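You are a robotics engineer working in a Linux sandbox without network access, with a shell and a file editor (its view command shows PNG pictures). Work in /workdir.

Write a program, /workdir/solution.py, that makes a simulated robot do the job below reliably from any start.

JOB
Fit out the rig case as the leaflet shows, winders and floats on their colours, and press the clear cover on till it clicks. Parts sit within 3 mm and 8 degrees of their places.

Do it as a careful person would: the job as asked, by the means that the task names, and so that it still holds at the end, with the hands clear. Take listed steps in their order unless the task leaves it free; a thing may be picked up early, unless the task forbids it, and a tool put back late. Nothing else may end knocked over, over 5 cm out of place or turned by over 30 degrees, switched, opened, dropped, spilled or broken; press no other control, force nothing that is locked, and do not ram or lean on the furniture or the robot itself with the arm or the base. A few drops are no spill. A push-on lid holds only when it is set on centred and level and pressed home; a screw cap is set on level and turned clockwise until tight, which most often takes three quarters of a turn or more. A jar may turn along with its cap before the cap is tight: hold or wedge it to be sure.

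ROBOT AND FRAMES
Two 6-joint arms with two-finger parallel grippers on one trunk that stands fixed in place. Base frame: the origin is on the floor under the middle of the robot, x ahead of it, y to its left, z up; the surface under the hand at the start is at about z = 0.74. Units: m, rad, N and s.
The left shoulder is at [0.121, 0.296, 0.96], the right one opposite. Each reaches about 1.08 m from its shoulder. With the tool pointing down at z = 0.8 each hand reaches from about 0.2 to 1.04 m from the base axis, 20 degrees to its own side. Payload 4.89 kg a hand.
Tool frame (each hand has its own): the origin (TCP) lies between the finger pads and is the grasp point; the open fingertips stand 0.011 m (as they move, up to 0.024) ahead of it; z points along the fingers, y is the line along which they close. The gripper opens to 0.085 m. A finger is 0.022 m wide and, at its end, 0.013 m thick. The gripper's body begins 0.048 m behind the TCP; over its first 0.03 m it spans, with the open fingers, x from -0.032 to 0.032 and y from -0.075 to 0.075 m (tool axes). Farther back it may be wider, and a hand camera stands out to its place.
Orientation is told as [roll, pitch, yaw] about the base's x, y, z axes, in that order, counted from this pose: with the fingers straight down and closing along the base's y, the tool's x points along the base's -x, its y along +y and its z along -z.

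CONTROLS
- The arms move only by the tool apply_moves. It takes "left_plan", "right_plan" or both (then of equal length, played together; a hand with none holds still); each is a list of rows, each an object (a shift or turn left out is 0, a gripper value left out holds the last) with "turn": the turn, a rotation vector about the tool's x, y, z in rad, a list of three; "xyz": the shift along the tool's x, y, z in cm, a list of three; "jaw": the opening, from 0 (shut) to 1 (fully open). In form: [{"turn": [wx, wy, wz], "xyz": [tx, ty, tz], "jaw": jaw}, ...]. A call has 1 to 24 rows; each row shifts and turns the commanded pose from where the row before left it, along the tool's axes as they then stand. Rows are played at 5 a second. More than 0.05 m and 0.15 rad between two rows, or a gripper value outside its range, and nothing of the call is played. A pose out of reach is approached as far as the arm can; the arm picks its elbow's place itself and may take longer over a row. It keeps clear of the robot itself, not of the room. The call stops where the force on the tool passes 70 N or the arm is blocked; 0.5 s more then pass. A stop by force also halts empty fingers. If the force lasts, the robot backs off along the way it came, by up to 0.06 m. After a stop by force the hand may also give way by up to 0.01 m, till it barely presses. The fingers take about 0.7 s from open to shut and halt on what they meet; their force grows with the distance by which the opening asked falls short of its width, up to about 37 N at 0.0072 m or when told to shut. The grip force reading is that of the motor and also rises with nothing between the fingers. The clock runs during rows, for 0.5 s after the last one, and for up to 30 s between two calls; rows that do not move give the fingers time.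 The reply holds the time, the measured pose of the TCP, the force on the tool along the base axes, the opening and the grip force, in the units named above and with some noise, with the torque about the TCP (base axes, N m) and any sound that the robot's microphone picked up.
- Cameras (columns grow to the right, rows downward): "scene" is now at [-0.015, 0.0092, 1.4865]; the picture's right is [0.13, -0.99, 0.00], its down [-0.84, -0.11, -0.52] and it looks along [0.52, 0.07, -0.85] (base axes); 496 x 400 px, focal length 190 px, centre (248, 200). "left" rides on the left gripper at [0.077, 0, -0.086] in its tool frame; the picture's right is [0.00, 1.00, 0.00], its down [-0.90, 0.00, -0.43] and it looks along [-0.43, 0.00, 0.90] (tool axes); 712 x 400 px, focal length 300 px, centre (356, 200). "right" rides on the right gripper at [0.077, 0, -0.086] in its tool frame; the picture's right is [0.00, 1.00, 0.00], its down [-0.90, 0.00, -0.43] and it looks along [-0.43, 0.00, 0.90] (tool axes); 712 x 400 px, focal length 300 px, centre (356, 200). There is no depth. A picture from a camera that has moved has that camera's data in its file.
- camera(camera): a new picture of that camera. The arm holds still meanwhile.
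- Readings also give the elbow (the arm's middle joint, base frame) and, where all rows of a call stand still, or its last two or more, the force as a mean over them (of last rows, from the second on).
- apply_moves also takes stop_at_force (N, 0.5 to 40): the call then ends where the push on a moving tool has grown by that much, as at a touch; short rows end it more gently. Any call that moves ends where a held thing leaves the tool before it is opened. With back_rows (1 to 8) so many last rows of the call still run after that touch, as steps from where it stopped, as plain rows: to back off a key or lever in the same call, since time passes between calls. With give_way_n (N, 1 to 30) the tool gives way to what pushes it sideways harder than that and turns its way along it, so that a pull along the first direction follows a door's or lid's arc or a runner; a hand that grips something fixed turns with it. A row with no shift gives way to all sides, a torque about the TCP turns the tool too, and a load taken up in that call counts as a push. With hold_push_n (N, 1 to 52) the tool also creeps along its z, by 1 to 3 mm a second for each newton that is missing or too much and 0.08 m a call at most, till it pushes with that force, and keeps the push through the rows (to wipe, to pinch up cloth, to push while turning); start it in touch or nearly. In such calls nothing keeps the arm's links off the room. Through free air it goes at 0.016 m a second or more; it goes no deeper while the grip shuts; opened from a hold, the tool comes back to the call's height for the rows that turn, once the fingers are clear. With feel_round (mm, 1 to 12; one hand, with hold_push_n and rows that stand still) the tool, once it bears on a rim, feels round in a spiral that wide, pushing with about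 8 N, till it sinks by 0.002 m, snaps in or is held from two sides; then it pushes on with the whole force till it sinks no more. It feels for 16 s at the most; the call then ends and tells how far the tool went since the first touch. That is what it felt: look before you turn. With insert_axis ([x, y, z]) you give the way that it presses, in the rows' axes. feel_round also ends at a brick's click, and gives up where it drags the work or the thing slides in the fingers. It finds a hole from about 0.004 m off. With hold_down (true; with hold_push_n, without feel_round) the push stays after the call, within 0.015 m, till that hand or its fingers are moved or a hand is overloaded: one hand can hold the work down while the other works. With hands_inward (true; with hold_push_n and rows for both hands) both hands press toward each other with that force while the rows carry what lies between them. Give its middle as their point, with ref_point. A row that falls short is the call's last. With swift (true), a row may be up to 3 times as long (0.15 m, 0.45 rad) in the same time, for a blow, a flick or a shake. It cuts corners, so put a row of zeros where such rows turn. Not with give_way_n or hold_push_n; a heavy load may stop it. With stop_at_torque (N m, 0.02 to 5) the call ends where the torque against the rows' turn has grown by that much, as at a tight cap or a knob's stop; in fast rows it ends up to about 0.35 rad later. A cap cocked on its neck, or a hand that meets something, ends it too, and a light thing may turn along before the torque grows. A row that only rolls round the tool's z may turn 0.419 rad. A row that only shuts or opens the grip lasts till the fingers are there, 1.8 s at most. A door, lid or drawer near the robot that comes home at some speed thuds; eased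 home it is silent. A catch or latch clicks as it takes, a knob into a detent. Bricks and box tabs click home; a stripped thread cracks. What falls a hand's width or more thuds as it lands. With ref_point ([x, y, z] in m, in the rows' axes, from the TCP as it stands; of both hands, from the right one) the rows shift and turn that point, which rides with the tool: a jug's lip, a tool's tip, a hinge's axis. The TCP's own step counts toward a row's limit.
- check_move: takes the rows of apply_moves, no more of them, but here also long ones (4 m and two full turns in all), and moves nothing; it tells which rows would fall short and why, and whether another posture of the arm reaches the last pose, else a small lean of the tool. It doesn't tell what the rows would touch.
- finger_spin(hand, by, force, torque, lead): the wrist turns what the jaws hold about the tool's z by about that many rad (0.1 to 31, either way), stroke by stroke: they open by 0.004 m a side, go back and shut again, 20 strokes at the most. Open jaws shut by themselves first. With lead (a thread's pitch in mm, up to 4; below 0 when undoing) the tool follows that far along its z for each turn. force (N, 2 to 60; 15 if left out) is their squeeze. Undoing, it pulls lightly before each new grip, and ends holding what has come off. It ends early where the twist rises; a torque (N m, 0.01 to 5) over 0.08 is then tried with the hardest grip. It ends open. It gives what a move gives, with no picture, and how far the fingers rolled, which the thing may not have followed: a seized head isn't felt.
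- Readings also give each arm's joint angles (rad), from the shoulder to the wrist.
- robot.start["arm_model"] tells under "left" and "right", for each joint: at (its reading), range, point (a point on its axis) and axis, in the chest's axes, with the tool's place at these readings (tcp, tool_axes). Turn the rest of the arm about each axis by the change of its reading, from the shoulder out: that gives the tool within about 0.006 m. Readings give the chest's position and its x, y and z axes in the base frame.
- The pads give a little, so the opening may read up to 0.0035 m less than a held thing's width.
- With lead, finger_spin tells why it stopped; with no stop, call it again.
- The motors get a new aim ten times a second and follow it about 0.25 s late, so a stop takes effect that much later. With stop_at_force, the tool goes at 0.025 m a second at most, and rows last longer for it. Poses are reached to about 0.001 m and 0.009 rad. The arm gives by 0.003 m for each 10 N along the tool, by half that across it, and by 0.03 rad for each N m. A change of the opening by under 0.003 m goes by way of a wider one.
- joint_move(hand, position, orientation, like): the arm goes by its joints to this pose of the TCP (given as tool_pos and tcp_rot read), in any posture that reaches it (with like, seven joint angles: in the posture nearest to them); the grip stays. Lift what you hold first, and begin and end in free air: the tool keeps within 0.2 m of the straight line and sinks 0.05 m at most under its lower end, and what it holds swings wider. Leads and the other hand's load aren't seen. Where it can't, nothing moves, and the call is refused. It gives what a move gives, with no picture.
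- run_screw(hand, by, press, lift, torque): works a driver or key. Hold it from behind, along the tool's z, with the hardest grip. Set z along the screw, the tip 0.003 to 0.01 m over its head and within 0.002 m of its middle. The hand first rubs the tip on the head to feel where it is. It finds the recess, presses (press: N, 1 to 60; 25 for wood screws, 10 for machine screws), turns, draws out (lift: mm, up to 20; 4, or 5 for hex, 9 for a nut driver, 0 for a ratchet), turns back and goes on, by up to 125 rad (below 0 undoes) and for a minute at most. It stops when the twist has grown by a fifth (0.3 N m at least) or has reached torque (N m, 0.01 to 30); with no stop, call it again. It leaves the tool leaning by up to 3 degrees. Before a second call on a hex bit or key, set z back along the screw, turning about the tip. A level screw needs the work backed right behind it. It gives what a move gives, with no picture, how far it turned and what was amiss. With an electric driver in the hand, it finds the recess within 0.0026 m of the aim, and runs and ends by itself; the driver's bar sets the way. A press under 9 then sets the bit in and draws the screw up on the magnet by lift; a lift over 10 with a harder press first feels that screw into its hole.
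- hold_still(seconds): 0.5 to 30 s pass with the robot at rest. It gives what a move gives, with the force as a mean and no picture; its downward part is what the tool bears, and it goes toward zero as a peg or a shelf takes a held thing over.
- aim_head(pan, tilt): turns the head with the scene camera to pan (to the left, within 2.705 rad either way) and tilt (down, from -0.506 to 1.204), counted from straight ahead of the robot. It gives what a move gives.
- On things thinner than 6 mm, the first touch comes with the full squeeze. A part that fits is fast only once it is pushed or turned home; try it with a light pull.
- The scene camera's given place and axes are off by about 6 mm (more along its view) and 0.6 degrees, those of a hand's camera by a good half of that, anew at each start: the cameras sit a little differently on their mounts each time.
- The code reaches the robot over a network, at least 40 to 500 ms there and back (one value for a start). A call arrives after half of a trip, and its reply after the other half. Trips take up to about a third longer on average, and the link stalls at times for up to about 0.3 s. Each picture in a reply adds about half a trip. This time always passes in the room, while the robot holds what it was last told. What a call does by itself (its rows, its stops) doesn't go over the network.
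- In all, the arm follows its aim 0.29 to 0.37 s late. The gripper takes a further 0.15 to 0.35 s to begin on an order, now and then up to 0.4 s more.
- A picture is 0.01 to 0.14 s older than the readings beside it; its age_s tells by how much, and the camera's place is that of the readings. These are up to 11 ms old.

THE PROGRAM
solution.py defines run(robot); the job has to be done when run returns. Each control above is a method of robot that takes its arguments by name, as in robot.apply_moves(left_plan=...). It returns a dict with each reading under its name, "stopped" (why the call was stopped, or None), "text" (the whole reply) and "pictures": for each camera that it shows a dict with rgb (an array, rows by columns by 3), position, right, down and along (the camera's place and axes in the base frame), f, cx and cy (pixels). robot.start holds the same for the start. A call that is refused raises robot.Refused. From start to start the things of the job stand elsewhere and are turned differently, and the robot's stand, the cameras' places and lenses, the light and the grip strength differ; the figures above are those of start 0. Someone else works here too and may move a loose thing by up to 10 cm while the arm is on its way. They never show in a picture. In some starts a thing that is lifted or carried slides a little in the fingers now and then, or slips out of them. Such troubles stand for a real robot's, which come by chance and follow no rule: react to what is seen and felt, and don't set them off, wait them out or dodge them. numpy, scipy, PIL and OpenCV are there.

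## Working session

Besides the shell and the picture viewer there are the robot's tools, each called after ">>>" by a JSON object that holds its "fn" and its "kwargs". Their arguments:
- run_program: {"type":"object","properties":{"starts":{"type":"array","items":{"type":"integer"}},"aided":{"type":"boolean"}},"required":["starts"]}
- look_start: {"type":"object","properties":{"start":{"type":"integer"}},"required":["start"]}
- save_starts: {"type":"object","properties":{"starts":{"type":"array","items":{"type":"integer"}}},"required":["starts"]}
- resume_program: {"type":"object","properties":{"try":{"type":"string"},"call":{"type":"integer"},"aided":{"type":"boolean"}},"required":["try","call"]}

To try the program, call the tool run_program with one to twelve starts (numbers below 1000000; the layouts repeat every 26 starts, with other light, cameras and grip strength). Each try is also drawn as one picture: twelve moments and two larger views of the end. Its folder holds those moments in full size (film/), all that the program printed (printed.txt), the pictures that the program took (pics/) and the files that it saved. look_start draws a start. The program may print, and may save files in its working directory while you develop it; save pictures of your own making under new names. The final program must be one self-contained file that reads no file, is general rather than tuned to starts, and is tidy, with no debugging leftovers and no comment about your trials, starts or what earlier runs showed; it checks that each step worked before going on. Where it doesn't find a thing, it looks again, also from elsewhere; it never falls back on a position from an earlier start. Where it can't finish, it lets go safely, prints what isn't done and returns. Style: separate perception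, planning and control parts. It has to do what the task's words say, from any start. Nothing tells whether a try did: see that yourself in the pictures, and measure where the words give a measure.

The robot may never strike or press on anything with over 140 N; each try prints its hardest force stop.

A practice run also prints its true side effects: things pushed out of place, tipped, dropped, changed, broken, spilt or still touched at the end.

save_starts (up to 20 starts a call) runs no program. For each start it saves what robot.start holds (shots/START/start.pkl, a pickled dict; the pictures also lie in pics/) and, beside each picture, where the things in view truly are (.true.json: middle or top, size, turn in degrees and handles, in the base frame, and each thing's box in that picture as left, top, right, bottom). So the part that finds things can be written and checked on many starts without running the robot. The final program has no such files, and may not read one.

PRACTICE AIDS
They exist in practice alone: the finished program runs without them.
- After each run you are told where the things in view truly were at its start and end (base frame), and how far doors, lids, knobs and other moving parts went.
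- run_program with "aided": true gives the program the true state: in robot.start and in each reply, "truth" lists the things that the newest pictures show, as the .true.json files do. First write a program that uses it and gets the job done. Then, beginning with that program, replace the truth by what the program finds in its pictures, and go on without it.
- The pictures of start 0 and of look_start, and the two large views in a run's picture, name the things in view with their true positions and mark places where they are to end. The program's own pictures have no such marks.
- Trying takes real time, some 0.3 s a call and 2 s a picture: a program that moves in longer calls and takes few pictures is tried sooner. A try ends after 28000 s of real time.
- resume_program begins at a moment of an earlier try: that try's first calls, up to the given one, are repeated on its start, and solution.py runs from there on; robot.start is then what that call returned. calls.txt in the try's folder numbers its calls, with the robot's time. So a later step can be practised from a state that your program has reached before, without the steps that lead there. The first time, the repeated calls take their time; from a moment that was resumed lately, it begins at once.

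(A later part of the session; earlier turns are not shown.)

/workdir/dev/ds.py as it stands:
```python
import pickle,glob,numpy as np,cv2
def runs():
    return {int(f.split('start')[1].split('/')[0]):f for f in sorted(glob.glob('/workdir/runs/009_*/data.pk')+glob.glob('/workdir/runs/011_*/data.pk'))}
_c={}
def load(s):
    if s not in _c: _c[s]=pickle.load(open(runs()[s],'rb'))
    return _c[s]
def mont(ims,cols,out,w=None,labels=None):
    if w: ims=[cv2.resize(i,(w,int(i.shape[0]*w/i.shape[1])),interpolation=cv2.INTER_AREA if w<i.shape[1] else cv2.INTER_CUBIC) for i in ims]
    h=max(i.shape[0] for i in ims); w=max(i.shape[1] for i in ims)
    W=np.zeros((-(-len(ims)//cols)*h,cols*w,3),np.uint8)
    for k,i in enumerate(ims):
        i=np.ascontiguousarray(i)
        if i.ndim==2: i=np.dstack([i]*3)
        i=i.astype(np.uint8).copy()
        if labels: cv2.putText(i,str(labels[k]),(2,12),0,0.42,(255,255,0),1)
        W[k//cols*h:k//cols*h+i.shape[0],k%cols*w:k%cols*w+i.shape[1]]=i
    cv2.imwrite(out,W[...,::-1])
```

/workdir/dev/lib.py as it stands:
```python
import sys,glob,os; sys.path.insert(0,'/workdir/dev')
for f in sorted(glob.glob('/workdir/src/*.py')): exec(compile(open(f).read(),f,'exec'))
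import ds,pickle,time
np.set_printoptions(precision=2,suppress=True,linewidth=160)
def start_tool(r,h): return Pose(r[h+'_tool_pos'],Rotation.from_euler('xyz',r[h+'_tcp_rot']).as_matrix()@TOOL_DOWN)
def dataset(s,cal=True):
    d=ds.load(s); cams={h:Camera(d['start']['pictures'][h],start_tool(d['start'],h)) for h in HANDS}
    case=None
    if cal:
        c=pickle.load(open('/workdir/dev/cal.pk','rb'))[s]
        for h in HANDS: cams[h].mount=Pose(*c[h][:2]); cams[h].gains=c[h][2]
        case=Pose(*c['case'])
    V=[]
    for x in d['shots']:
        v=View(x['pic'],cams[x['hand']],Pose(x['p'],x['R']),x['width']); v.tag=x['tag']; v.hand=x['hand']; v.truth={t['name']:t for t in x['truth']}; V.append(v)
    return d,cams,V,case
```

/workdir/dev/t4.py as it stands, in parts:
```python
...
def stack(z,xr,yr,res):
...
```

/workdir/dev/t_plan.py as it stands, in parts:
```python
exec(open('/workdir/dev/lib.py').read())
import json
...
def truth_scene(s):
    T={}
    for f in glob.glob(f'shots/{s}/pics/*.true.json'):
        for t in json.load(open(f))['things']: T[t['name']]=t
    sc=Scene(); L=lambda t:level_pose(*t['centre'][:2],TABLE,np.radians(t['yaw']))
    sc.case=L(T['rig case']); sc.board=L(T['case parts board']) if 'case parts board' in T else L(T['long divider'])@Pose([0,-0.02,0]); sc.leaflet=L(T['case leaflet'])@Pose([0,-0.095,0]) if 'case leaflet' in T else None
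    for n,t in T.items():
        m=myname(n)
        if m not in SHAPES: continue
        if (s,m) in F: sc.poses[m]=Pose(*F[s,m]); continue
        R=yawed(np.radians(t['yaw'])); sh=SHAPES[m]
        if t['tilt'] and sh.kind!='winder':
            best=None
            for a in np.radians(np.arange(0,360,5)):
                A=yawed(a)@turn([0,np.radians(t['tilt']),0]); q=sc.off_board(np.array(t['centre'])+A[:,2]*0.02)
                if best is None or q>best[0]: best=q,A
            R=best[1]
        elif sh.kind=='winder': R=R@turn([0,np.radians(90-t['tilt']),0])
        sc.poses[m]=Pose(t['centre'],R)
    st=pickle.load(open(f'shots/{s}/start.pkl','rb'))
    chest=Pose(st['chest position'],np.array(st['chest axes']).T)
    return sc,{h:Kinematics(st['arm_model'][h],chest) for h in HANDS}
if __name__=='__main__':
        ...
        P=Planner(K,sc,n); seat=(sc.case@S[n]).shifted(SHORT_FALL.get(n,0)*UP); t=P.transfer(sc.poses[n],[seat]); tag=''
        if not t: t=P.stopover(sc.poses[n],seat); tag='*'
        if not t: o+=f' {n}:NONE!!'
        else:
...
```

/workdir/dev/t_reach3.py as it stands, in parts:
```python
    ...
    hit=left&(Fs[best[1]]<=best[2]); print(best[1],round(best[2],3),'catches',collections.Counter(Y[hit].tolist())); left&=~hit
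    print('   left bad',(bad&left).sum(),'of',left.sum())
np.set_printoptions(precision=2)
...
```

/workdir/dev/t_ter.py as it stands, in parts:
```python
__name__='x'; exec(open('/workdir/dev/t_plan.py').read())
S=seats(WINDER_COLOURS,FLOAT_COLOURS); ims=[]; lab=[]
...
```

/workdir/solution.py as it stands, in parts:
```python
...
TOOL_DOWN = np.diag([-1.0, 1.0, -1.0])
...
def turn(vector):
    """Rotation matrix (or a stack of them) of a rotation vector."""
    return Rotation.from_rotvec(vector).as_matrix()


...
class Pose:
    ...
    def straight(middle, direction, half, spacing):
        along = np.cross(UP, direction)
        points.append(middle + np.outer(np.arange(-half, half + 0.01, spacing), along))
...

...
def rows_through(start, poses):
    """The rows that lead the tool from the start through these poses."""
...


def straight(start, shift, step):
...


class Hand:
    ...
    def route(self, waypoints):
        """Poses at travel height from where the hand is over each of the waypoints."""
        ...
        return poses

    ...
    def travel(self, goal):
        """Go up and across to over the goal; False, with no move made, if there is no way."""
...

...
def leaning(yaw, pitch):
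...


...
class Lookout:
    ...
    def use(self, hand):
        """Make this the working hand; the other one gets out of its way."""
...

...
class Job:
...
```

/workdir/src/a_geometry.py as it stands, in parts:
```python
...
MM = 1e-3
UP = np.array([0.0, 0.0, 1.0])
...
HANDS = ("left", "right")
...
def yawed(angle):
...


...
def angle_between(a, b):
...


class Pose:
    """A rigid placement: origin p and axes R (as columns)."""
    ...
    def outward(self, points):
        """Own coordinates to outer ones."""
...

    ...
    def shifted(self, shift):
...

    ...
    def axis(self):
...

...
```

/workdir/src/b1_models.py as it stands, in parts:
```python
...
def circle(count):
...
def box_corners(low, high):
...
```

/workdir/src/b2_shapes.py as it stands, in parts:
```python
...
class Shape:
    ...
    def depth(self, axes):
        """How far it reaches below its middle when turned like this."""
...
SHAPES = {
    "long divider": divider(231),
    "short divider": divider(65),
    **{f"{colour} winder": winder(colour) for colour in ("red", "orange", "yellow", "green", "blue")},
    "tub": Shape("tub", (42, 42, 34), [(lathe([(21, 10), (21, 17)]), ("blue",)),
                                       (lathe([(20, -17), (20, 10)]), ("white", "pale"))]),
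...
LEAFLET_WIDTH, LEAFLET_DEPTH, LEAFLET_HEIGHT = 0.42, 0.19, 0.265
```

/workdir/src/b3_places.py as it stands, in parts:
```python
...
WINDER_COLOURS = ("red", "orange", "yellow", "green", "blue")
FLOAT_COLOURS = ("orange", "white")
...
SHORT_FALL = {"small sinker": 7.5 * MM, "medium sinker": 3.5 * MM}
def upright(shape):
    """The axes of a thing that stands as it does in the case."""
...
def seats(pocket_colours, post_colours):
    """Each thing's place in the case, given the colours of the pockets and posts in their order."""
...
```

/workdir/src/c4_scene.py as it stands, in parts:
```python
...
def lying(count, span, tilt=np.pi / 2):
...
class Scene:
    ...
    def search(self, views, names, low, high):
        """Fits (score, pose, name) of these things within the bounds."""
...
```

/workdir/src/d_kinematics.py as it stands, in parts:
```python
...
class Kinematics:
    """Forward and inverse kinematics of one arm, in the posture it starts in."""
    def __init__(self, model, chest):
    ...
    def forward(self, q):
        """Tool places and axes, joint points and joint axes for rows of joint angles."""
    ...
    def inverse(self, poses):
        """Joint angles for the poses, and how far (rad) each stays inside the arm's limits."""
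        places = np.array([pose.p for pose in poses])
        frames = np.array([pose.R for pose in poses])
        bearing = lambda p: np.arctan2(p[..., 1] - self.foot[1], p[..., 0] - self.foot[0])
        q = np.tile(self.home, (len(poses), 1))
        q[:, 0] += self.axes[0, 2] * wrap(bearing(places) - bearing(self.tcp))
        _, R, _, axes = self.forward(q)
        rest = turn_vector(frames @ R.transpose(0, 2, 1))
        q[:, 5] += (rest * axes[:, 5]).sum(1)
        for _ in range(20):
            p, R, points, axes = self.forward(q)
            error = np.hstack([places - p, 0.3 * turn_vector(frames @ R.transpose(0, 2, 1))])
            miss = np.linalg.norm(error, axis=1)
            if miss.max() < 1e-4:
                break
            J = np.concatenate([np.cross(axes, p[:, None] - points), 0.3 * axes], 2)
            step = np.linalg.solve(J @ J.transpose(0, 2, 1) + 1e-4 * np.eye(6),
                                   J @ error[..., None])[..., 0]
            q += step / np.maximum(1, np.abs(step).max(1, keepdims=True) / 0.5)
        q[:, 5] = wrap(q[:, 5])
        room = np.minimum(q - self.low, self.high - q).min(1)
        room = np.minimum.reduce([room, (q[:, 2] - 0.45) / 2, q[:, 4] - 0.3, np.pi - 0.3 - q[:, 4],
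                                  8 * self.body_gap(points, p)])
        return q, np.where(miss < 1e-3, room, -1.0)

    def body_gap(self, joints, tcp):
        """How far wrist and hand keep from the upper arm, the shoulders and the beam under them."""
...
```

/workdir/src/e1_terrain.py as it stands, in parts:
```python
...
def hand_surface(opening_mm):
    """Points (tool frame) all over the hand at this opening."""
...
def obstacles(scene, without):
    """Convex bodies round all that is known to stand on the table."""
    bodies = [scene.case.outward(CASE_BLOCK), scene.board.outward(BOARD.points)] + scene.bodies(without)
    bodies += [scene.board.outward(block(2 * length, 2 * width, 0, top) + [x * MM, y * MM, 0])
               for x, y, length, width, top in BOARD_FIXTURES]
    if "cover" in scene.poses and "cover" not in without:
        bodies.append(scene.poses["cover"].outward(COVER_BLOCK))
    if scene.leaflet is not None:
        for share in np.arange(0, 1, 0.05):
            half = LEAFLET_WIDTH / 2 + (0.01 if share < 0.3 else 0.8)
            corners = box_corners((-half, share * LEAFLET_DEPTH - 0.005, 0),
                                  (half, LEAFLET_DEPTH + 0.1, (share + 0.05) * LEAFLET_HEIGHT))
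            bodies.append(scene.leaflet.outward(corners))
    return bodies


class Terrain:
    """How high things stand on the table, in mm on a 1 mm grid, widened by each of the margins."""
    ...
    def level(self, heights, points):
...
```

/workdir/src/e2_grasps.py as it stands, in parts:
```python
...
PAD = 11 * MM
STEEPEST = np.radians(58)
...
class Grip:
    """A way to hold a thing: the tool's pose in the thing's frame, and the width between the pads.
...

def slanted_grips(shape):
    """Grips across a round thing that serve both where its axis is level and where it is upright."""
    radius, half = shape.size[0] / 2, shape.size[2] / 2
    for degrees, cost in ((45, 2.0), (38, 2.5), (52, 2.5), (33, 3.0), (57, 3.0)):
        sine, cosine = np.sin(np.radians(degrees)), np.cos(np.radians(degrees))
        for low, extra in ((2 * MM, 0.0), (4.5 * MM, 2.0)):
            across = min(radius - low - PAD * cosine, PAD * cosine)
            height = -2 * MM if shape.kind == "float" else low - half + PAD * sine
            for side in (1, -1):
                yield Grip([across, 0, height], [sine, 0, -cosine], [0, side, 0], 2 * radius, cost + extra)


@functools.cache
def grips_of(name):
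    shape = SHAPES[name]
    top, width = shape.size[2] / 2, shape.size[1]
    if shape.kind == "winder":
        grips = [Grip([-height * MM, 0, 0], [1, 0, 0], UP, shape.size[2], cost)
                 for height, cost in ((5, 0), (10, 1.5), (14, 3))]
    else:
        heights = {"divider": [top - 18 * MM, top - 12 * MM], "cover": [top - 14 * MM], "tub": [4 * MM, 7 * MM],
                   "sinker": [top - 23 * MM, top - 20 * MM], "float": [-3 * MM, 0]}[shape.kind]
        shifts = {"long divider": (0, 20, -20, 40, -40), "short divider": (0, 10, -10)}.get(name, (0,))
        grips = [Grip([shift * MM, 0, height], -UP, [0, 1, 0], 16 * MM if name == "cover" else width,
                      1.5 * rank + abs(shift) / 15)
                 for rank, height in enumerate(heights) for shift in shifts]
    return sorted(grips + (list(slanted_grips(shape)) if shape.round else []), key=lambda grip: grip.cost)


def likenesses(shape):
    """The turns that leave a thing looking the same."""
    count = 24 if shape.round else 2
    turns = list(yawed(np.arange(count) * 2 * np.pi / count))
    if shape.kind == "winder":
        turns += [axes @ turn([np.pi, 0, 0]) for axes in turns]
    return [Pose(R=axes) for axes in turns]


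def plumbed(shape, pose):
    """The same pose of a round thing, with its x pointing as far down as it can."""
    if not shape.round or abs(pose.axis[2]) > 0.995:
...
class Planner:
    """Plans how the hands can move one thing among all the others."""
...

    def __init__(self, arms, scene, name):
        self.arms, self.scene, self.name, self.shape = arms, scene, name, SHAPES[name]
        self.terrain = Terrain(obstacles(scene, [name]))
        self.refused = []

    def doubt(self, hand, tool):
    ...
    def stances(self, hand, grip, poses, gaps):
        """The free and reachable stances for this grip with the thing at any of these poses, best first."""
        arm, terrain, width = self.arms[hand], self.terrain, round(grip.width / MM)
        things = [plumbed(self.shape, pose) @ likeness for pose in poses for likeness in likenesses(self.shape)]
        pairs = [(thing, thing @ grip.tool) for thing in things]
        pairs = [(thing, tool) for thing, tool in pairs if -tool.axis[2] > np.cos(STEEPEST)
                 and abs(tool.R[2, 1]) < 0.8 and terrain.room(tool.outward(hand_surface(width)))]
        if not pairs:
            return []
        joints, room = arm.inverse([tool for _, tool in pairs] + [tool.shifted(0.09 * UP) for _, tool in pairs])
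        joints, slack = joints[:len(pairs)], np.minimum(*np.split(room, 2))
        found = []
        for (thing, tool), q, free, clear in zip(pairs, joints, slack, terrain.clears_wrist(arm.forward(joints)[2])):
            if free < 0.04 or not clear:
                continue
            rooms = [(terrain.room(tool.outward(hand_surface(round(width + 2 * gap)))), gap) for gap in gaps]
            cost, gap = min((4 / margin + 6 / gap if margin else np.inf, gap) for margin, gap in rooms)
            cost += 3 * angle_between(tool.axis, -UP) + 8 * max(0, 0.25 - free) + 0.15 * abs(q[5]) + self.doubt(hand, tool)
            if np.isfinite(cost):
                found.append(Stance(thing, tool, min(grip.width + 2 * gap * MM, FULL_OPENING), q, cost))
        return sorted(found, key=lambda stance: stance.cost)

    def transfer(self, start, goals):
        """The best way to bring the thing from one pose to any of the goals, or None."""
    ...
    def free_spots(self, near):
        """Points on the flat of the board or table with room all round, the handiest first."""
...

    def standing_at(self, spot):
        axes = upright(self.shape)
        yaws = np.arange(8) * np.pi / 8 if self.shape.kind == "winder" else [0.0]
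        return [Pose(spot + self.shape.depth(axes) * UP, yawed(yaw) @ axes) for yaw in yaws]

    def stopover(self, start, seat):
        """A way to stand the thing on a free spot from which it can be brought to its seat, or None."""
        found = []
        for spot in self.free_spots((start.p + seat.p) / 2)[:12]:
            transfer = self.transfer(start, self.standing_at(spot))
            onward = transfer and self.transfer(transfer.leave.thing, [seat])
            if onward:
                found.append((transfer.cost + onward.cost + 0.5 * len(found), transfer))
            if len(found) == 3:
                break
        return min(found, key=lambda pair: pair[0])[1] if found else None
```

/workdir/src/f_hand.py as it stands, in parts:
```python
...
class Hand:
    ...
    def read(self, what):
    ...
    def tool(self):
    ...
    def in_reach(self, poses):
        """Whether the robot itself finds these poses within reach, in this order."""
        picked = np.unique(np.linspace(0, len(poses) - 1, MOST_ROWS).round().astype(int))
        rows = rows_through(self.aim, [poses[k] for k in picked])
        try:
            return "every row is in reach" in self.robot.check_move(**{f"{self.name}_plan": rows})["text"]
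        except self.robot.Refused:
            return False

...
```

View /workdir/v/a.png

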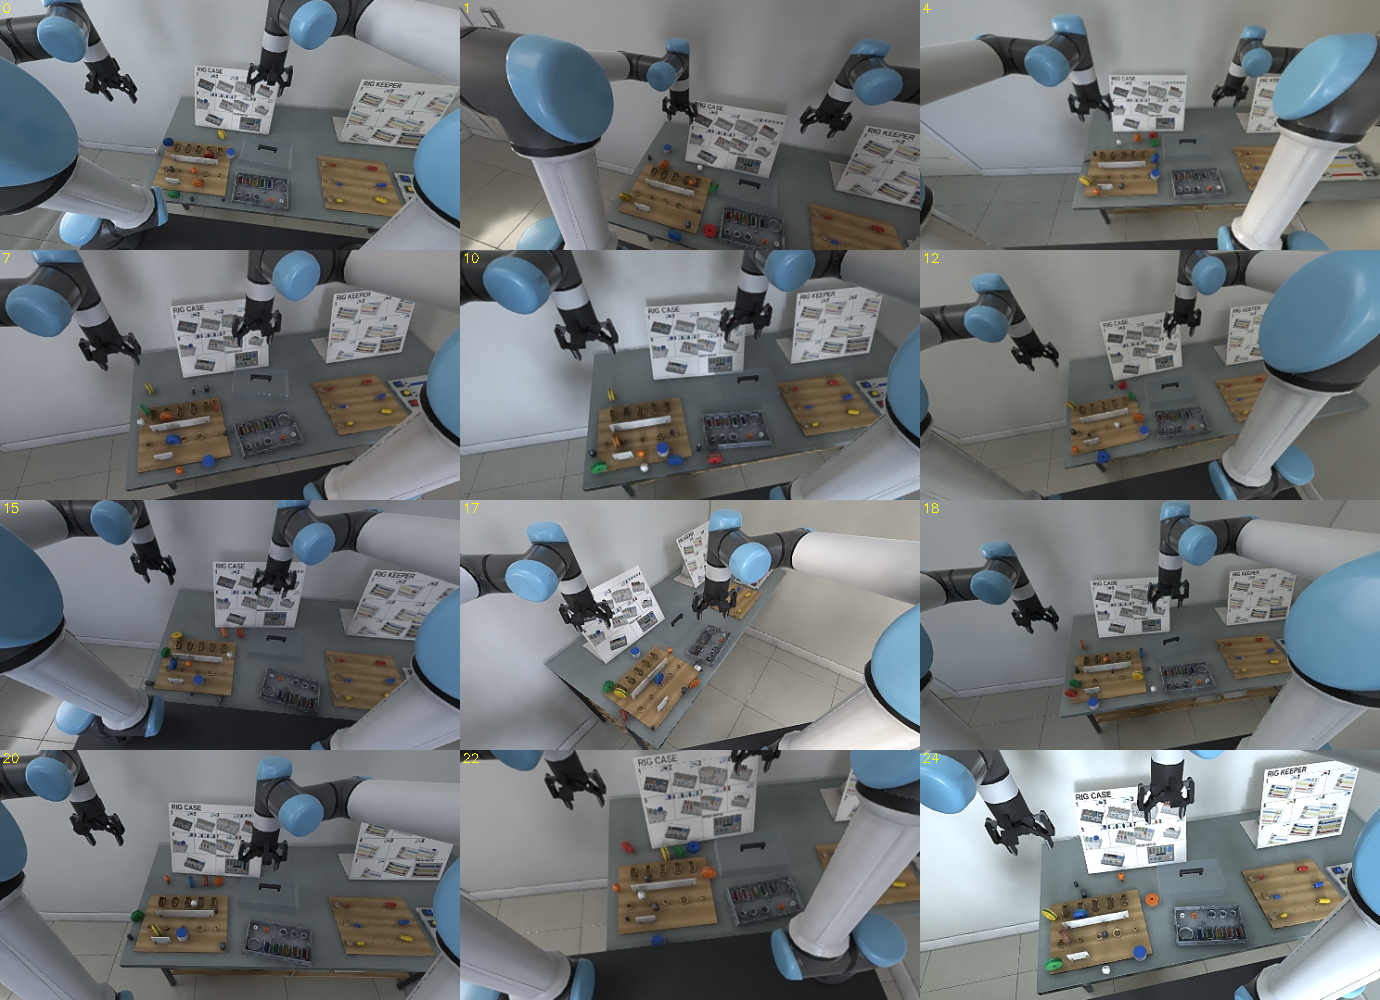

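```bash
cd /workdir; python3 - <<'EOF'
import re
def sub(f,a,b):
    s=open(f).read(); assert s.count(a)==1,(f,a,s.count(a)); open(f,'w').write(s.replace(a,b))
sub('src/e1_terrain.py','''            half = LEAFLET_WIDTH / 2 + (0.01 if share < 0.3 else 0.8)
            corners = box_corners((-half, share * LEAFLET_DEPTH - 0.005, 0),
                                  (half, LEAFLET_DEPTH + 0.1, (share + 0.05) * LEAFLET_HEIGHT))
''','''            left, right = (LEAFLET_WIDTH / 2 + (0.01 if share < limit else 0.8) for limit in (0.9, 0.3))
            corners = box_corners((-left, share * LEAFLET_DEPTH - 0.005, 0),
                                  (right, LEAFLET_DEPTH + 0.1, (share + 0.05) * LEAFLET_HEIGHT))
''')
sub('src/d_kinematics.py','8 * self.body_gap(points, p)','8 * (self.body_gap(points, p) + 0.008)')
s=open('src/e2_grasps.py').read()
a=s.index('def slanted_grips'); b=s.index('def likenesses')
s=s[:a]+'''def slanted_grips(shape):
    """Grips across a round thing that also serve where its axis is level."""
    radius, half = shape.size[0] / 2, shape.size[2] / 2
    for degrees, cost in ((45, 2.0), (38, 2.5), (52, 2.5), (33, 3.0), (57, 3.0),
                          (90, 3.0), (75, 3.5), (105, 3.5), (120, 4.0)):
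        sine, cosine = np.sin(np.radians(degrees)), np.cos(np.radians(degrees))
        for low, extra in ((2 * MM, 0.0), (4.5 * MM, 2.0)):
            across = min(radius - low - PAD * abs(cosine), max(PAD * cosine, 6 * MM))
            height = -2 * MM if shape.kind == "float" else low - half + PAD * sine
            if degrees >= 75:
                height = {"float": 4 * MM, "sinker": -5 * MM}.get(shape.kind, 0.0) - 6 * MM * cosine
            for side in (1, -1):
                yield Grip([across, 0, height], [sine, 0, -cosine], [0, side, 0], 2 * radius, cost + extra)


def top_grips(name):
    """Grips from above on a standing thing; on a round one they may lean a little."""
    shape = SHAPES[name]
    top, width = shape.size[2] / 2, 16 * MM if name == "cover" else shape.size[1]
    heights = {"divider": [top - 18 * MM, top - 12 * MM], "cover": [top - 14 * MM], "tub": [4 * MM, 7 * MM],
               "sinker": [top - 23 * MM, top - 20 * MM], "float": [-3 * MM, 0]}[shape.kind]
    shifts = {"long divider": (0, 20, -20, 40, -40), "short divider": (0, 10, -10)}.get(name, (0,))
    leans = (0, 0.2, -0.2, 0.4, -0.4) if shape.round else (0, 0.15, -0.15)
    for (rank, height), shift, lean in itertools.product(enumerate(heights), shifts, leans):
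        yield Grip([(shift + 8 * lean) * MM, 0, height + 2 * MM * abs(lean)], [np.sin(lean), 0, -np.cos(lean)],
                   [0, 1, 0], width, 1.5 * rank + abs(shift) / 15 + 2 * abs(lean))


@functools.cache
def grips_of(name):
    shape = SHAPES[name]
    grips = list(slanted_grips(shape)) if shape.round else []
    if shape.kind == "winder":
        grips += [Grip([-height * MM, 0, 0], [1, 0, 0], UP, shape.size[2], cost)
                  for height, cost in ((5, 0), (10, 1.5), (14, 3))]
    else:
        grips += top_grips(name)
    return sorted(grips, key=lambda grip: grip.cost)


'''+s[b:]
s=s.replace('8 * max(0, 0.25 - free)','10 * max(0, 0.3 - free)')
s=s.replace('''    def __init__(self, arms, scene, name):
        self.arms, self.scene, self.name, self.shape = arms, scene, name, SHAPES[name]
        self.terrain = Terrain(obstacles(scene, [name]))
        self.refused = []
''','''    def __init__(self, arms, scene, name, without=()):
        self.arms, self.scene, self.name, self.shape = arms, scene, name, SHAPES[name]
        self.terrain = Terrain(obstacles(scene, [name, *without]))
        self.refused = []
''')
a=s.index('    def standing_at')
s=s[:a]+'''    def standing_at(self, spot):
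        axes = upright(self.shape)
        yaws = np.arange(8) * np.pi / 8 if self.shape.kind == "winder" else [0.0]
        return [Pose(spot + self.shape.depth(axes) * UP, yawed(yaw) @ axes) for yaw in yaws]

    def lying_at(self, spot):
        """Poses on this spot in which the thing lies so that it can be stood up there."""
        attitudes = [np.eye(3)] if self.shape.kind == "winder" else lying(6, 2 * np.pi)
        poses = [Pose(spot + self.shape.depth(axes) * UP, axes) for axes in attitudes]
        return [pose for pose in poses if self.transfer(pose, self.standing_at(spot))]

    def can_take(self, start):
        return any(self.stances(hand, grip, [start], self.TAKE_GAPS) for grip in grips_of(self.name) for hand in self.arms)

    def stopover(self, start, seat):
        """A way to stand the thing, or else to lay it, on a free spot on the way to its seat; or None."""
        if not self.can_take(start):
            return None
        spots = [spot for spot in self.free_spots((start.p + seat.p) / 2)[:12]
                 if self.transfer(self.standing_at(spot)[0], [seat])]
        for poses_at in (self.standing_at, self.lying_at):
            ways = filter(None, (self.transfer(start, poses_at(spot)) for spot in spots))
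            found = [(way.cost + 0.5 * rank, way) for rank, way in enumerate(itertools.islice(ways, 3))]
            if found:
                return min(found, key=lambda pair: pair[0])[1]
        return None
'''
open('src/e2_grasps.py','w').write(s)
s=open('dev/t_plan.py').read()
s=s.replace("""        if not t: t=P.stopover(sc.poses[n],seat); tag='*'
""","""        st=sc.poses[n]; first=None
        while not t and len(tag)<3:
            u=P.stopover(st,seat); tag+='*'; first=first or u
            if not u: break
            st=u.leave.thing; t=P.transfer(st,[seat])
        if t and first: t=first
""")
open('dev/t_plan.py','w').write(s)
EOF
(python3 dev/t_plan.py 1 2 6 14 15 > /tmp/a.txt 2>&1 &  python3 dev/t_plan.py 16 17 18 22 0 4 > /tmp/b.txt 2>&1; wait); cat /tmp/a.txt /tmp/b.txt
```

```text
1  lon:l4 sho:r3 red*:r12(g2.0) ora:l8 yel:l9 gre*:l9(g3.5) blu:l8 tub:l6 sma:- med:l3 lar:l4 ora:l4 whi:l4 cov:l3 21s
2  lon:l3 sho:l5(g0.3) red:l6 ora:l8 yel:l8 gre:l11(g1.5) blu:l8 tub:l13(g2.3) sma:- med:- lar:l5 ora:l7(g0.4) whi:l7(g0.4) cov:l4 5s
6  lon:l3 sho:l5 red:l3 ora:l8 yel:l7 gre:l7 blu:l7 tub:l7 sma:- med:l4 lar:l4 ora:l7(g0.4) whi:l10(g0.8) cov:l5 5s
14  lon:l3 sho:l4(g0.7) red:l7 ora:l8 yel:l8 gre:l8 blu:l7 tub:l7 sma:l4 med**:l12(g3.0) lar:l5 ora:l5 white float:NONE!! cov:l6(g0.3) 25s
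15  lon:l4 sho:r4 red:r5 ora:r9 yel*:r9(g2.0) gre:l8 blu:l8 tub:l6 sma:- medium sinker:NONE!! large sinker:NONE!! ora:l4 whi:l4 cov:l3 24s
16  lon:l4 sho:r4 red:r4 ora:r7 yel:r9 gre:r9 blu:r7 tub:r10(g1.9) sma:- med:- lar:r6 ora:l4 whi:l5 cov:l3 5s
17  lon:r4 sho:r4 red:r4 ora:r8 yel:r7 gre:r8 blu:r8 tub:r6 sma:- medium sinker:NONE!! lar:r4 ora:r4 whi*:r11(g3.0) cov:r4 7s
18  lon:l5 sho:l4 red:l4 ora:l7 yel:l8 gre:l8 blu:l10 tub:r6 sma:r3 med**:r6(g3.0) lar:r5 ora:r4 whi:r4 cov:r4 23s
22  lon:l3 sho:l5 red:l4 ora:l8 yel:l8 gre:l8 blu*:l13(g4.5) tub:NONE!! sma:- med:l4 lar:l5 ora:l5 whi:l5 cov:l4 9s
0  lon:l4 sho:r3 red:r4 ora:r8 yel:r7 gre:r8 blu:l8 tub:l6 sma:- med:- lar:l4 ora:l4 whi:l4 cov:l3 3s
4  lon:l4 sho:l4 red:l5 ora:l7 yel:l8 gre*:l12(g4.0) blu:l8 tub:r6 sma*:l10(g2.0) med:l4 lar:l4 ora:l4 whi:l5 cov:r4 16s
```

```bash
cd /workdir; cat > dev/t_why.py <<'EOF'
__name__='x'; exec(open('/workdir/dev/t_plan.py').read())
S=seats(WINDER_COLOURS,FLOAT_COLOURS)
for s,target in [(14,'white float'),(15,'medium sinker'),(15,'large sinker'),(22,'tub')]:
    sc,K=truth_scene(s)
    for n in SHAPES:
        seat=(sc.case@S[n]).shifted(SHORT_FALL.get(n,0)*UP)
        if n==target: break
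        sc.poses[n]=seat
    P=Planner(K,sc,n); st=sc.poses[n]
    print(s,n,'start',st.p.round(3),'axis',st.axis.round(2),'seat',seat.p.round(3))
    for h in HANDS:
        o=''
        for g in grips_of(n):
            tools=[plumbed(P.shape,st)@l@g.tool for l in likenesses(P.shape)]
            tools=[t for t in tools if -t.axis[2]>np.cos(STEEPEST)]
            if not tools or g.tool.R[1,1]<0: continue
            q,room=K[h].inverse(tools); free=np.array([P.terrain.room(t.outward(hand_surface(round(g.width/MM+5))))>0 for t in tools])
            o+=f" {np.degrees(angle_between(g.tool.axis,-UP)):.0f}:{room.max():.2f}/{room[free].max() if free.any() else -9:.2f}"
        print('  ',h,o[:420])
EOF
python3 dev/t_why.py
```

```text
14 white float start [0.18 0.   0.77] axis [0. 0. 1.] seat [ 0.28 -0.39  0.77]
   left  0:-0.14/-0.14 11:-0.09/-0.09 11:-0.09/-0.09 23:-0.05/-0.05 23:-0.05/-0.05 0:-0.12/-0.12 11:-0.07/-0.07 11:-0.07/-0.07 45:0.01/0.01 23:-0.04/-0.04 23:-0.04/-0.04 38:-0.00/-0.00 52:0.01/0.01 33:-0.01/-0.01 57:0.00/-0.22 45:0.02/0.02 38:0.01/0.01 52:0.02/0.02 33:0.01/0.01 57:0.02/-0.21
   right  0:-0.14/-0.14 11:-0.09/-0.09 11:-0.09/-0.09 23:-0.05/-0.05 23:-0.05/-0.05 0:-0.12/-0.12 11:-0.08/-0.08 11:-0.08/-0.08 45:0.00/0.00 23:-0.04/-0.04 23:-0.04/-0.04 38:-0.00/-0.00 52:0.00/0.00 33:-0.01/-0.01 57:0.00/-0.22 45:0.02/0.02 38:0.01/0.01 52:0.02/0.02 33:0.00/0.00 57:0.02/-0.22
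15 medium sinker start [0.21 0.07 0.75] axis [-0.81  0.3   0.51] seat [ 0.31 -0.29  0.77]
   left  11:-0.38/-9.00 11:-0.38/-9.00 23:-0.29/-9.00 23:-0.29/-9.00 11:-0.38/-9.00 11:-0.38/-9.00 45:-0.08/-9.00 23:-0.30/-9.00 23:-0.30/-9.00 38:-0.12/-9.00 52:-0.04/-9.00 33:-0.15/-9.00 57:-0.02/-9.00 90:0.09/-9.00 75:0.06/-9.00 105:0.13/-9.00 45:-0.07/-0.11 38:-0.11/-0.12 52:-0.03/-0.08 33:-0.14/-0.15 57:-0.01/-0.06 90:0.09/-9.00 75:0.07/-9.00 105:0.13/-9.00
   right  11:-0.38/-9.00 11:-0.38/-9.00 23:-0.29/-9.00 23:-0.29/-9.00 11:-0.38/-9.00 11:-0.38/-9.00 45:-0.08/-9.00 23:-0.30/-9.00 23:-0.30/-9.00 38:-0.12/-9.00 52:-0.04/-9.00 33:-0.15/-9.00 57:-0.02/-9.00 90:0.10/-9.00 75:0.06/-9.00 105:0.15/-9.00 45:-0.07/-0.11 38:-0.11/-0.12 52:-0.03/-0.08 33:-0.14/-0.15 57:-0.01/-0.06 90:0.11/-9.00 75:0.07/-9.00 105:0.17/-9.00
15 large sinker start [0.25 0.4  0.74] axis [0.06 1.   0.03] seat [ 0.32 -0.25  0.77]
   left  45:0.31/-9.00 38:0.29/-9.00 52:0.38/-9.00 33:0.23/-9.00 57:0.39/-9.00 90:0.42/-9.00 75:0.41/-9.00 105:0.40/-9.00 45:0.31/-9.00 120:0.37/-9.00 38:0.31/-9.00 52:0.40/-9.00 33:0.24/-9.00 57:0.41/-9.00 90:0.42/-9.00 75:0.43/-9.00 105:0.41/-9.00 120:0.39/-9.00
   right  45:-1.00/-9.00 38:-1.00/-9.00 52:-1.00/-9.00 33:-1.00/-9.00 57:-1.00/-9.00 90:0.23/-9.00 75:0.01/-9.00 105:0.35/-9.00 45:-1.00/-9.00 120:0.35/-9.00 38:-1.00/-9.00 52:-1.00/-9.00 33:-1.00/-9.00 57:-1.00/-9.00 90:0.23/-9.00 75:0.02/-9.00 105:0.35/-9.00 120:0.35/-9.00
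22 tub start [0.18 0.08 0.76] axis [0. 0. 1.] seat [ 0.34 -0.39  0.76]
   left  0:-0.15/-0.15 11:-0.10/-0.10 11:-0.10/-0.10 23:-0.07/-0.07 23:-0.07/-0.07 0:-0.14/-0.14 11:-0.09/-0.09 11:-0.09/-0.09 45:-0.09/-0.10 23:-0.05/-0.05 23:-0.05/-0.05 38:-0.12/-0.12 52:-0.07/-9.00 33:-0.14/-0.14 57:-0.06/-9.00 45:-0.08/-0.09 38:-0.10/-0.11 52:-0.06/-0.29 33:-0.11/-0.12 57:-0.05/-9.00
   right  0:-0.15/-0.15 11:-0.10/-0.10 11:-0.10/-0.10 23:-0.07/-0.07 23:-0.07/-0.07 0:-0.14/-0.14 11:-0.09/-0.09 11:-0.09/-0.09 45:-0.09/-0.10 23:-0.05/-0.05 23:-0.05/-0.05 38:-0.12/-0.12 52:-0.07/-9.00 33:-0.14/-0.14 57:-0.06/-9.00 45:-0.08/-0.09 38:-0.10/-0.11 52:-0.06/-0.28 33:-0.11/-0.12 57:-0.05/-9.00
```

```bash
cd /workdir; python3 - <<'EOF'
import json,glob
for s,ns in ((15,('medium sinker','large sinker')),(14,('white float','medium sinker')),(22,('spare hook tub',)),(17,('medium sinker','white float'))):
    T={}
    for f in glob.glob(f'shots/{s}/pics/*.true.json'):
        for t in json.load(open(f))['things']: T[t['name']]=t
    for n in ns: print(s,{k:v for k,v in T[n].items() if k!='box'})
EOF
cat > dev/reach3.py <<'EOF'

import pickle
def note(*a): pass
def run(robot):
    job=Job(robot); out=[]; rng=np.random.default_rng(int(robot.start['left_tool_pos'][0]*1e4))
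    for name in HANDS:
        h=job.lookout.use(job.hands[name])
        h.travel(Pose([0.42,0.05*h.side,0.9],TOOL_DOWN)); n=0
        while n<150:
            t=rng.uniform(0,1.0)*(rng.random()<0.85); a=rng.uniform(-1.0,1.0)
            R=turn(t*np.array([np.sin(a),np.cos(a),0]))@leaning(rng.uniform(-3.1,3.1),0)
            g=Pose([rng.uniform(0.14,0.225),rng.uniform(-0.16,0.16),rng.uniform(0.755,0.8)],R)
            q,room=h.arm.inverse([g])
            if room[0]<-0.25 or room[0]>0.15: continue
            n+=1
            far=Pose([0.42,g.p[1],0.88],R)
            P=h.route([far])+straight(far,g.p-far.p,0.1)
            k=np.unique(np.linspace(0,len(P)-1,8).round().astype(int))
            r=robot.check_move(**{name+'_plan':rows_through(h.tool,[P[i] for i in k])})
            out.append((name,g.p,g.R,r['text'],len(k)))
    st=dict(robot.start); st['pictures']={}
    pickle.dump((out,st),open('reach.pk','wb'))
EOF
cat src/*.py dev/reach3.py > solution.py
```

```text
15 {'name': 'medium sinker', 'centre': [0.206, 0.067, 0.749], 'size': [0.018, 0.018, 0.04], 'yaw': 86.0, 'tilt': 90, 'foot_top_z': [0.736, 0.761]}
15 {'name': 'large sinker', 'centre': [0.251, 0.397, 0.751], 'size': [0.022, 0.022, 0.044], 'yaw': 176.0, 'tilt': 90, 'foot_top_z': [0.736, 0.766]}
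14 {'name': 'white float', 'centre': [0.181, 0.0, 0.767], 'size': [0.025, 0.025, 0.054], 'yaw': -24.0, 'tilt': 0, 'foot_top_z': [0.74, 0.794]}
14 {'name': 'medium sinker', 'centre': [0.314, -0.15, 0.751], 'size': [0.018, 0.018, 0.04], 'yaw': 174.0, 'tilt': 84, 'foot_top_z': [0.739, 0.763]}
22 {'name': 'spare hook tub', 'centre': [0.183, 0.082, 0.757], 'size': [0.042, 0.042, 0.034], 'yaw': -46.0, 'tilt': 0, 'foot_top_z': [0.74, 0.774]}
17 {'name': 'medium sinker', 'centre': [0.543, -0.163, 0.749], 'size': [0.018, 0.018, 0.04], 'yaw': -136.0, 'tilt': 90, 'foot_top_z': [0.738, 0.759]}
17 {'name': 'white float', 'centre': [0.506, -0.16, 0.761], 'size': [0.025, 0.025, 0.054], 'yaw': 133.0, 'tilt': 90, 'foot_top_z': [0.744, 0.779]}
```

>>> {"fn": "run_program", "kwargs": {"starts": [14,22], "aided": true}}

```text
start 14: the program ran to its end; ended at 39 s after 308 calls; force stops 0; side effects: none; picture: runs/015_start14/film.png
truly, at the start (base frame, m): rig case middle [0.295, -0.295, 0.752], turned -79.0 degrees; long divider middle [0.39, 0.045, 0.77], turned -90.0 degrees; short divider middle [0.265, 0.115, 0.77], turned -90.0 degrees; red rig winder middle [0.204, 0.13, 0.766], turned 145.0 degrees; orange rig winder middle [0.562, 0.06, 0.766], turned 37.0 degrees; yellow rig winder middle [0.305, 0.194, 0.775], turned 172.0 degrees; green rig winder middle [0.502, -0.013, 0.775], turned 12.0 degrees; blue rig winder middle [0.563, 0.139, 0.766], turned 82.0 degrees; spare hook tub middle [0.249, 0.039, 0.766], turned 115.0 degrees; small sinker middle [0.506, 0.238, 0.758], turned 112.0 degrees; medium sinker middle [0.314, -0.15, 0.751], turned 174.0 degrees; large sinker middle [0.577, -0.008, 0.762], turned -57.0 degrees; orange float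 middle [0.565, -0.072, 0.767], turned -77.0 degrees; white float middle [0.181, 0.0, 0.767], turned -24.0 degrees; clear cover middle [0.49, -0.328, 0.782], turned -93.0 degrees; red beaded hook middle [0.459, -0.612, 0.756], turned -76.0 degrees
truly, at the end (base frame, m): rig case middle [0.295, -0.295, 0.752], turned -79.0 degrees; long divider middle [0.39, 0.045, 0.77], turned -90.0 degrees; short divider middle [0.265, 0.115, 0.77], turned -90.0 degrees; red rig winder middle [0.204, 0.13, 0.766], turned 145.0 degrees; orange rig winder middle [0.562, 0.06, 0.766], turned 37.0 degrees; yellow rig winder middle [0.305, 0.194, 0.775], turned 172.0 degrees; green rig winder middle [0.502, -0.013, 0.775], turned 12.0 degrees; blue rig winder middle [0.563, 0.139, 0.766], turned 82.0 degrees; spare hook tub middle [0.249, 0.039, 0.766], turned 115.0 degrees; small sinker middle [0.506, 0.238, 0.758], turned 112.0 degrees; medium sinker middle [0.314, -0.15, 0.751], turned 174.0 degrees; large sinker middle [0.577, -0.008, 0.762], turned -57.0 degrees; orange float middle [0.565, -0.072, 0.767], turned -77.0 degrees; white float middle [0.181, 0.0, 0.767], turned -24.0 degrees; clear cover middle [0.49, -0.328, 0.782], turned -93.0 degrees; case parts board middle [0.37, 0.045, 0.753], turned -90.0 degrees

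start 22: the program ran to its end; ended at 42 s after 308 calls; force stops 0; side effects: none; picture: runs/015_start22/film.png
truly, at the start (base frame, m): rig case middle [0.296, -0.305, 0.752], turned -85.0 degrees; long divider middle [0.39, 0.045, 0.77], turned -90.0 degrees; short divider middle [0.265, 0.115, 0.77], turned -90.0 degrees; red rig winder middle [0.579, 0.172, 0.766], turned -39.0 degrees; orange rig winder middle [0.418, -0.121, 0.775], turned -3.0 degrees; yellow rig winder middle [0.531, 0.03, 0.766], turned -75.0 degrees; green rig winder middle [0.536, -0.024, 0.766], turned 129.0 degrees; blue rig winder middle [0.562, -0.081, 0.748], turned -157.0 degrees; spare hook tub middle [0.183, 0.082, 0.757], turned -46.0 degrees; medium sinker middle [0.422, 0.105, 0.769], turned -31.0 degrees; large sinker middle [0.309, 0.081, 0.771], turned 71.0 degrees; orange float middle [0.393, 0.211, 0.776], turned 65.0 degrees; white float middle [0.353, 0.125, 0.776], turned -45.0 degrees; clear cover middle [0.485, -0.29, 0.782], turned -90.0 degrees; case leaflet middle [0.689, -0.121, 0.873], turned -86.0 degrees; case parts board middle [0.37, 0.045, 0.753], turned -90.0 degrees
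truly, at the end (base frame, m): rig case middle [0.296, -0.305, 0.752], turned -85.0 degrees; long divider middle [0.39, 0.045, 0.77], turned -90.0 degrees; short divider middle [0.265, 0.115, 0.77], turned -90.0 degrees; red rig winder middle [0.579, 0.172, 0.766], turned -39.0 degrees; orange rig winder middle [0.418, -0.121, 0.775], turned -3.0 degrees; yellow rig winder middle [0.531, 0.03, 0.766], turned -75.0 degrees; green rig winder middle [0.536, -0.024, 0.766], turned 129.0 degrees; blue rig winder middle [0.562, -0.081, 0.748], turned -157.0 degrees; spare hook tub middle [0.183, 0.082, 0.757], turned -46.0 degrees; medium sinker middle [0.422, 0.105, 0.769], turned -31.0 degrees; large sinker middle [0.309, 0.081, 0.771], turned 71.0 degrees; orange float middle [0.393, 0.211, 0.776], turned 65.0 degrees; white float middle [0.353, 0.125, 0.776], turned -45.0 degrees; clear cover middle [0.485, -0.29, 0.782], turned -90.0 degrees; case parts board middle [0.37, 0.045, 0.753], turned -90.0 degrees; case leaflet middle [0.689, -0.121, 0.873], turned -86.0 degrees
```

```bash
cd /workdir; cat > dev/t_reach4.py <<'EOF'
exec(open('/workdir/dev/lib.py').read())
import re,collections
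from scipy.optimize import minimize
D=[]
for f in glob.glob('runs/01[45]_start*/reach.pk'):
    o,st=pickle.load(open(f,'rb'))
    chest=Pose(st['chest position'],np.array(st['chest axes']).T)
    K={h:Kinematics(st['arm_model'][h],chest) for h in HANDS}
    for h,p,R,t,n in o:
        y=0 if 'every row' in t else 1 if 'body' in t else 3
        if y==3 or abs(p[1])>0.16: continue
        m=re.search(r'row (\d+): .*short by ([\d.]+)',t)
        q,room=K[h].inverse([Pose(p,R)]); J=K[h].forward(q)[2][0]
        D.append((y,Pose(p,R),J,room[0],float(m[2]) if m and int(m[1])==n else np.nan,'015' in f))
Y=np.array([d[0] for d in D]); room=np.array([d[3] for d in D]); print(len(Y),Y.sum())
for a in np.arange(-0.25,0.2,0.05): k=(room>a)&(room<a+0.05); print(round(a,2),k.sum(),Y[k].mean().round(2))
# hand points against a level beam
def feat(pts,cx,cz): return np.hypot(pts[...,0]-cx,pts[...,2]-cz)
own={f'z{z}':np.array([d[1].outward([0,0,-z/1000]) for d in D]) for z in (0,20,40,60,80,100,130,160)}
own.update({f'f{z}':np.array([min((d[1].outward([0,s*0.05,-z/1000]) for s in (1,-1)),key=lambda p:np.hypot(p[0]-.06,p[2]-.7)) for d in D]) for z in (0,40)})
own['cam']=np.array([d[1].outward([0.077,0,-0.09]) for d in D])
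left=np.ones(len(Y),bool); bad=Y>0
for it in range(4):
    best=None
    for k,P in own.items():
      for cx in (-0.2,-0.1,-0.05,0,0.03,0.06,0.09,0.12):
        for cz in np.arange(0.5,0.95,0.02):
          f=feat(P,cx,cz); o=np.argsort(f); gain=np.cumsum(np.where(left[o],np.where(bad[o],1,-1.5),0)); i=gain.argmax()
          if best is None or gain[i]>best[0]: best=gain[i],k,cx,cz,f[o[i]],f
    hit=left&(best[5]<=best[4]); print(best[1:5],'catches',collections.Counter(Y[hit].tolist())); left&=~hit; print('  left bad',(bad&left).sum(),left.sum())
im=np.full((500,900,3),255,np.uint8)
for d in D:
    if d[1].p[0]<0.24 and d[1].p[2]<0.8:
        t=np.degrees(np.arcsin(-d[1].axis[0])); cv2.circle(im,(int((d[1].p[0]+(d[1].p[2]-0.765)*0.4-0.13)*8000),int(400-t*6)),4,[(0,160,0),(255,0,0)][d[0]],-1)
for x in np.arange(0.14,0.24,0.02): cv2.putText(im,f'{x:.2f}',(int((x-0.13)*8000),490),0,0.5,0)
for t in range(0,60,10): cv2.putText(im,f'{t}',(0,400-t*6),0,0.5,0)
ds.mont([im],1,'v/a.png')
EOF
python3 dev/t_reach4.py
```

```text
1092 413
-0.25 104 0.89
-0.2 96 0.83
-0.15 90 0.79
-0.1 90 0.6
-0.05 118 0.47
-0.0 70 0.31
0.05 83 0.18
0.1 70 0.06
0.15 31 0.0
('f0', 0.12, np.float64(0.7600000000000002), np.float64(0.057624030202510154)) catches Counter({1: 365, 0: 19})
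  left bad 48 708
('z130', 0.12, np.float64(0.5), np.float64(0.3688701158976082)) catches Counter({1: 4})
  left bad 44 704
('cam', 0, np.float64(0.8400000000000003), np.float64(0.1070596276339223)) catches Counter({1: 5, 0: 1})
  left bad 39 698
('f40', 0.06, np.float64(0.7200000000000002), np.float64(0.14196955179664242)) catches Counter({1: 2})
  left bad 37 696
```

View /workdir/v/a.png

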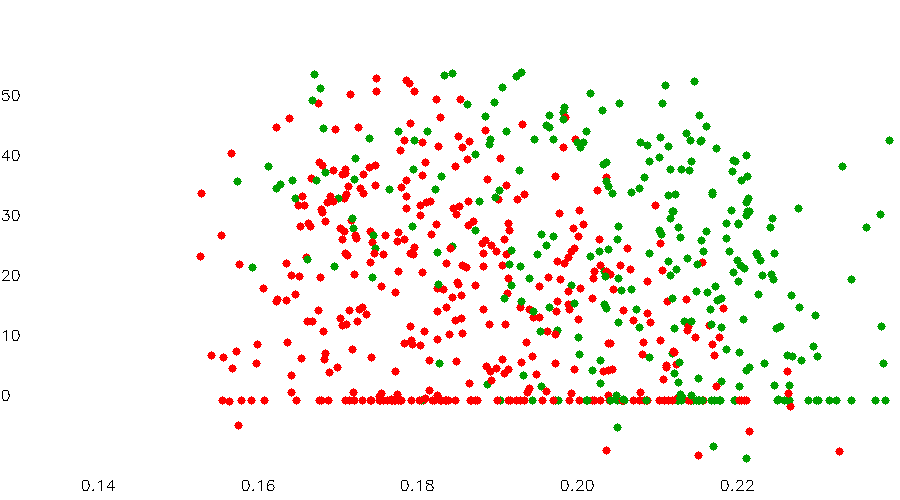

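```bash
cd /workdir; cat >> dev/t_reach4.py <<'EOF'
print('---')
Pp=np.array([d[1].p for d in D]); RR=np.array([d[1].R for d in D])
res=[]
for w in (0.04,0.05,0.06,0.07):
  for z in (-0.01,0,0.015,0.03,0.05):
    pts=np.stack([Pp+RR@np.array([0,s*w,-z]) for s in (1,-1)],1)
    for cx in (0.06,0.09,0.12,0.14):
      for cz in (0.72,0.74,0.76,0.78,0.8,0.83):
        f=np.hypot(np.maximum(pts[...,0]-cx,0),np.maximum(pts[...,2]-cz,0)).min(1)
        o=np.argsort(f); gain=np.cumsum(np.where(bad[o],1,-1)); i=gain.argmax(); res.append((bad.sum()-gain[i],w,z,cx,cz,f[o[i]].round(4),f))
res.sort(key=lambda r:r[0])
for r in res[:6]: print(r[:6])
f=res[0][6]-res[0][5]
for a in np.arange(-0.02,0.03,0.005): k=(f>a)&(f<a+0.005); print(round(a,3),k.sum(),Y[k].mean().round(2))
for i in np.flatnonzero(bad&(f>0.008))[:14]: print(f[i].round(3),D[i][4],Pp[i].round(3),RR[i][:,2],RR[i][:,0])
EOF
python3 dev/t_reach4.py | sed -n '/---/,$p'
```

```text
---
(np.int64(48), 0.05, 0, 0.14, 0.78, np.float64(0.0347))
(np.int64(59), 0.05, -0.01, 0.14, 0.78, np.float64(0.0293))
(np.int64(62), 0.06, -0.01, 0.14, 0.78, np.float64(0.0258))
(np.int64(62), 0.06, 0, 0.14, 0.78, np.float64(0.0326))
(np.int64(65), 0.06, 0.015, 0.14, 0.8, np.float64(0.0312))
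(np.int64(66), 0.05, 0.015, 0.14, 0.78, np.float64(0.0448))
-0.02 59 1.0
-0.015 81 1.0
-0.01 81 1.0
-0.005 68 0.71
0.0 72 0.18
0.005 58 0.03
0.01 60 0.03
0.015 36 0.06
0.02 43 0.0
0.025 33 0.0
0.094 0.02 [0.31 0.06 0.84] [ 0.17 -0.79 -0.59] [ 0.43  0.6  -0.67]
0.08 0.025 [0.29 0.07 0.81] [ 0.02 -0.8  -0.6 ] [-0.33  0.56 -0.76]
0.107 0.059 [0.31 0.08 0.76] [ 0.28 -0.76 -0.59] [-0.76  0.2  -0.61]
0.016 0.007 [0.24 0.14 0.76] [ 0.15  0.37 -0.92] [0.34 0.85 0.4 ]
0.009 0.009 [0.23 0.03 0.77] [ 0.02  0.55 -0.83] [-0.55  0.71  0.45]
0.085 0.015 [ 0.3  -0.07  0.83] [ 0.09  0.7  -0.7 ] [-0.46  0.66  0.6 ]
0.068 0.024 [0.26 0.07 0.84] [ 0.29 -0.5  -0.82] [-0.48  0.66 -0.58]
0.012 0.011 [ 0.21 -0.14  0.79] [ 0.44 -0.21 -0.87] [-0.8  -0.53 -0.27]
0.08 0.008 [ 0.26 -0.    0.77] [ 0.55 -0.59 -0.59] [0.83 0.41 0.37]
0.077 0.017 [0.27 0.09 0.79] [ 0.77 -0.22 -0.59] [0.55 0.69 0.46]
0.013 0.026 [0.2  0.01 0.79] [ 0.66  0.52 -0.54] [0.61 0.05 0.79]
0.045 0.025 [ 0.23 -0.01  0.86] [ 0.15  0.75 -0.65] [ 0.87 -0.41 -0.28]
0.069 0.021 [ 0.27 -0.09  0.86] [ 0.7   0.35 -0.63] [ 0.2  -0.93 -0.3 ]
0.018 0.018 [ 0.19 -0.07  0.85] [ 0.78 -0.25 -0.57] [-0.24  0.73 -0.64]
```

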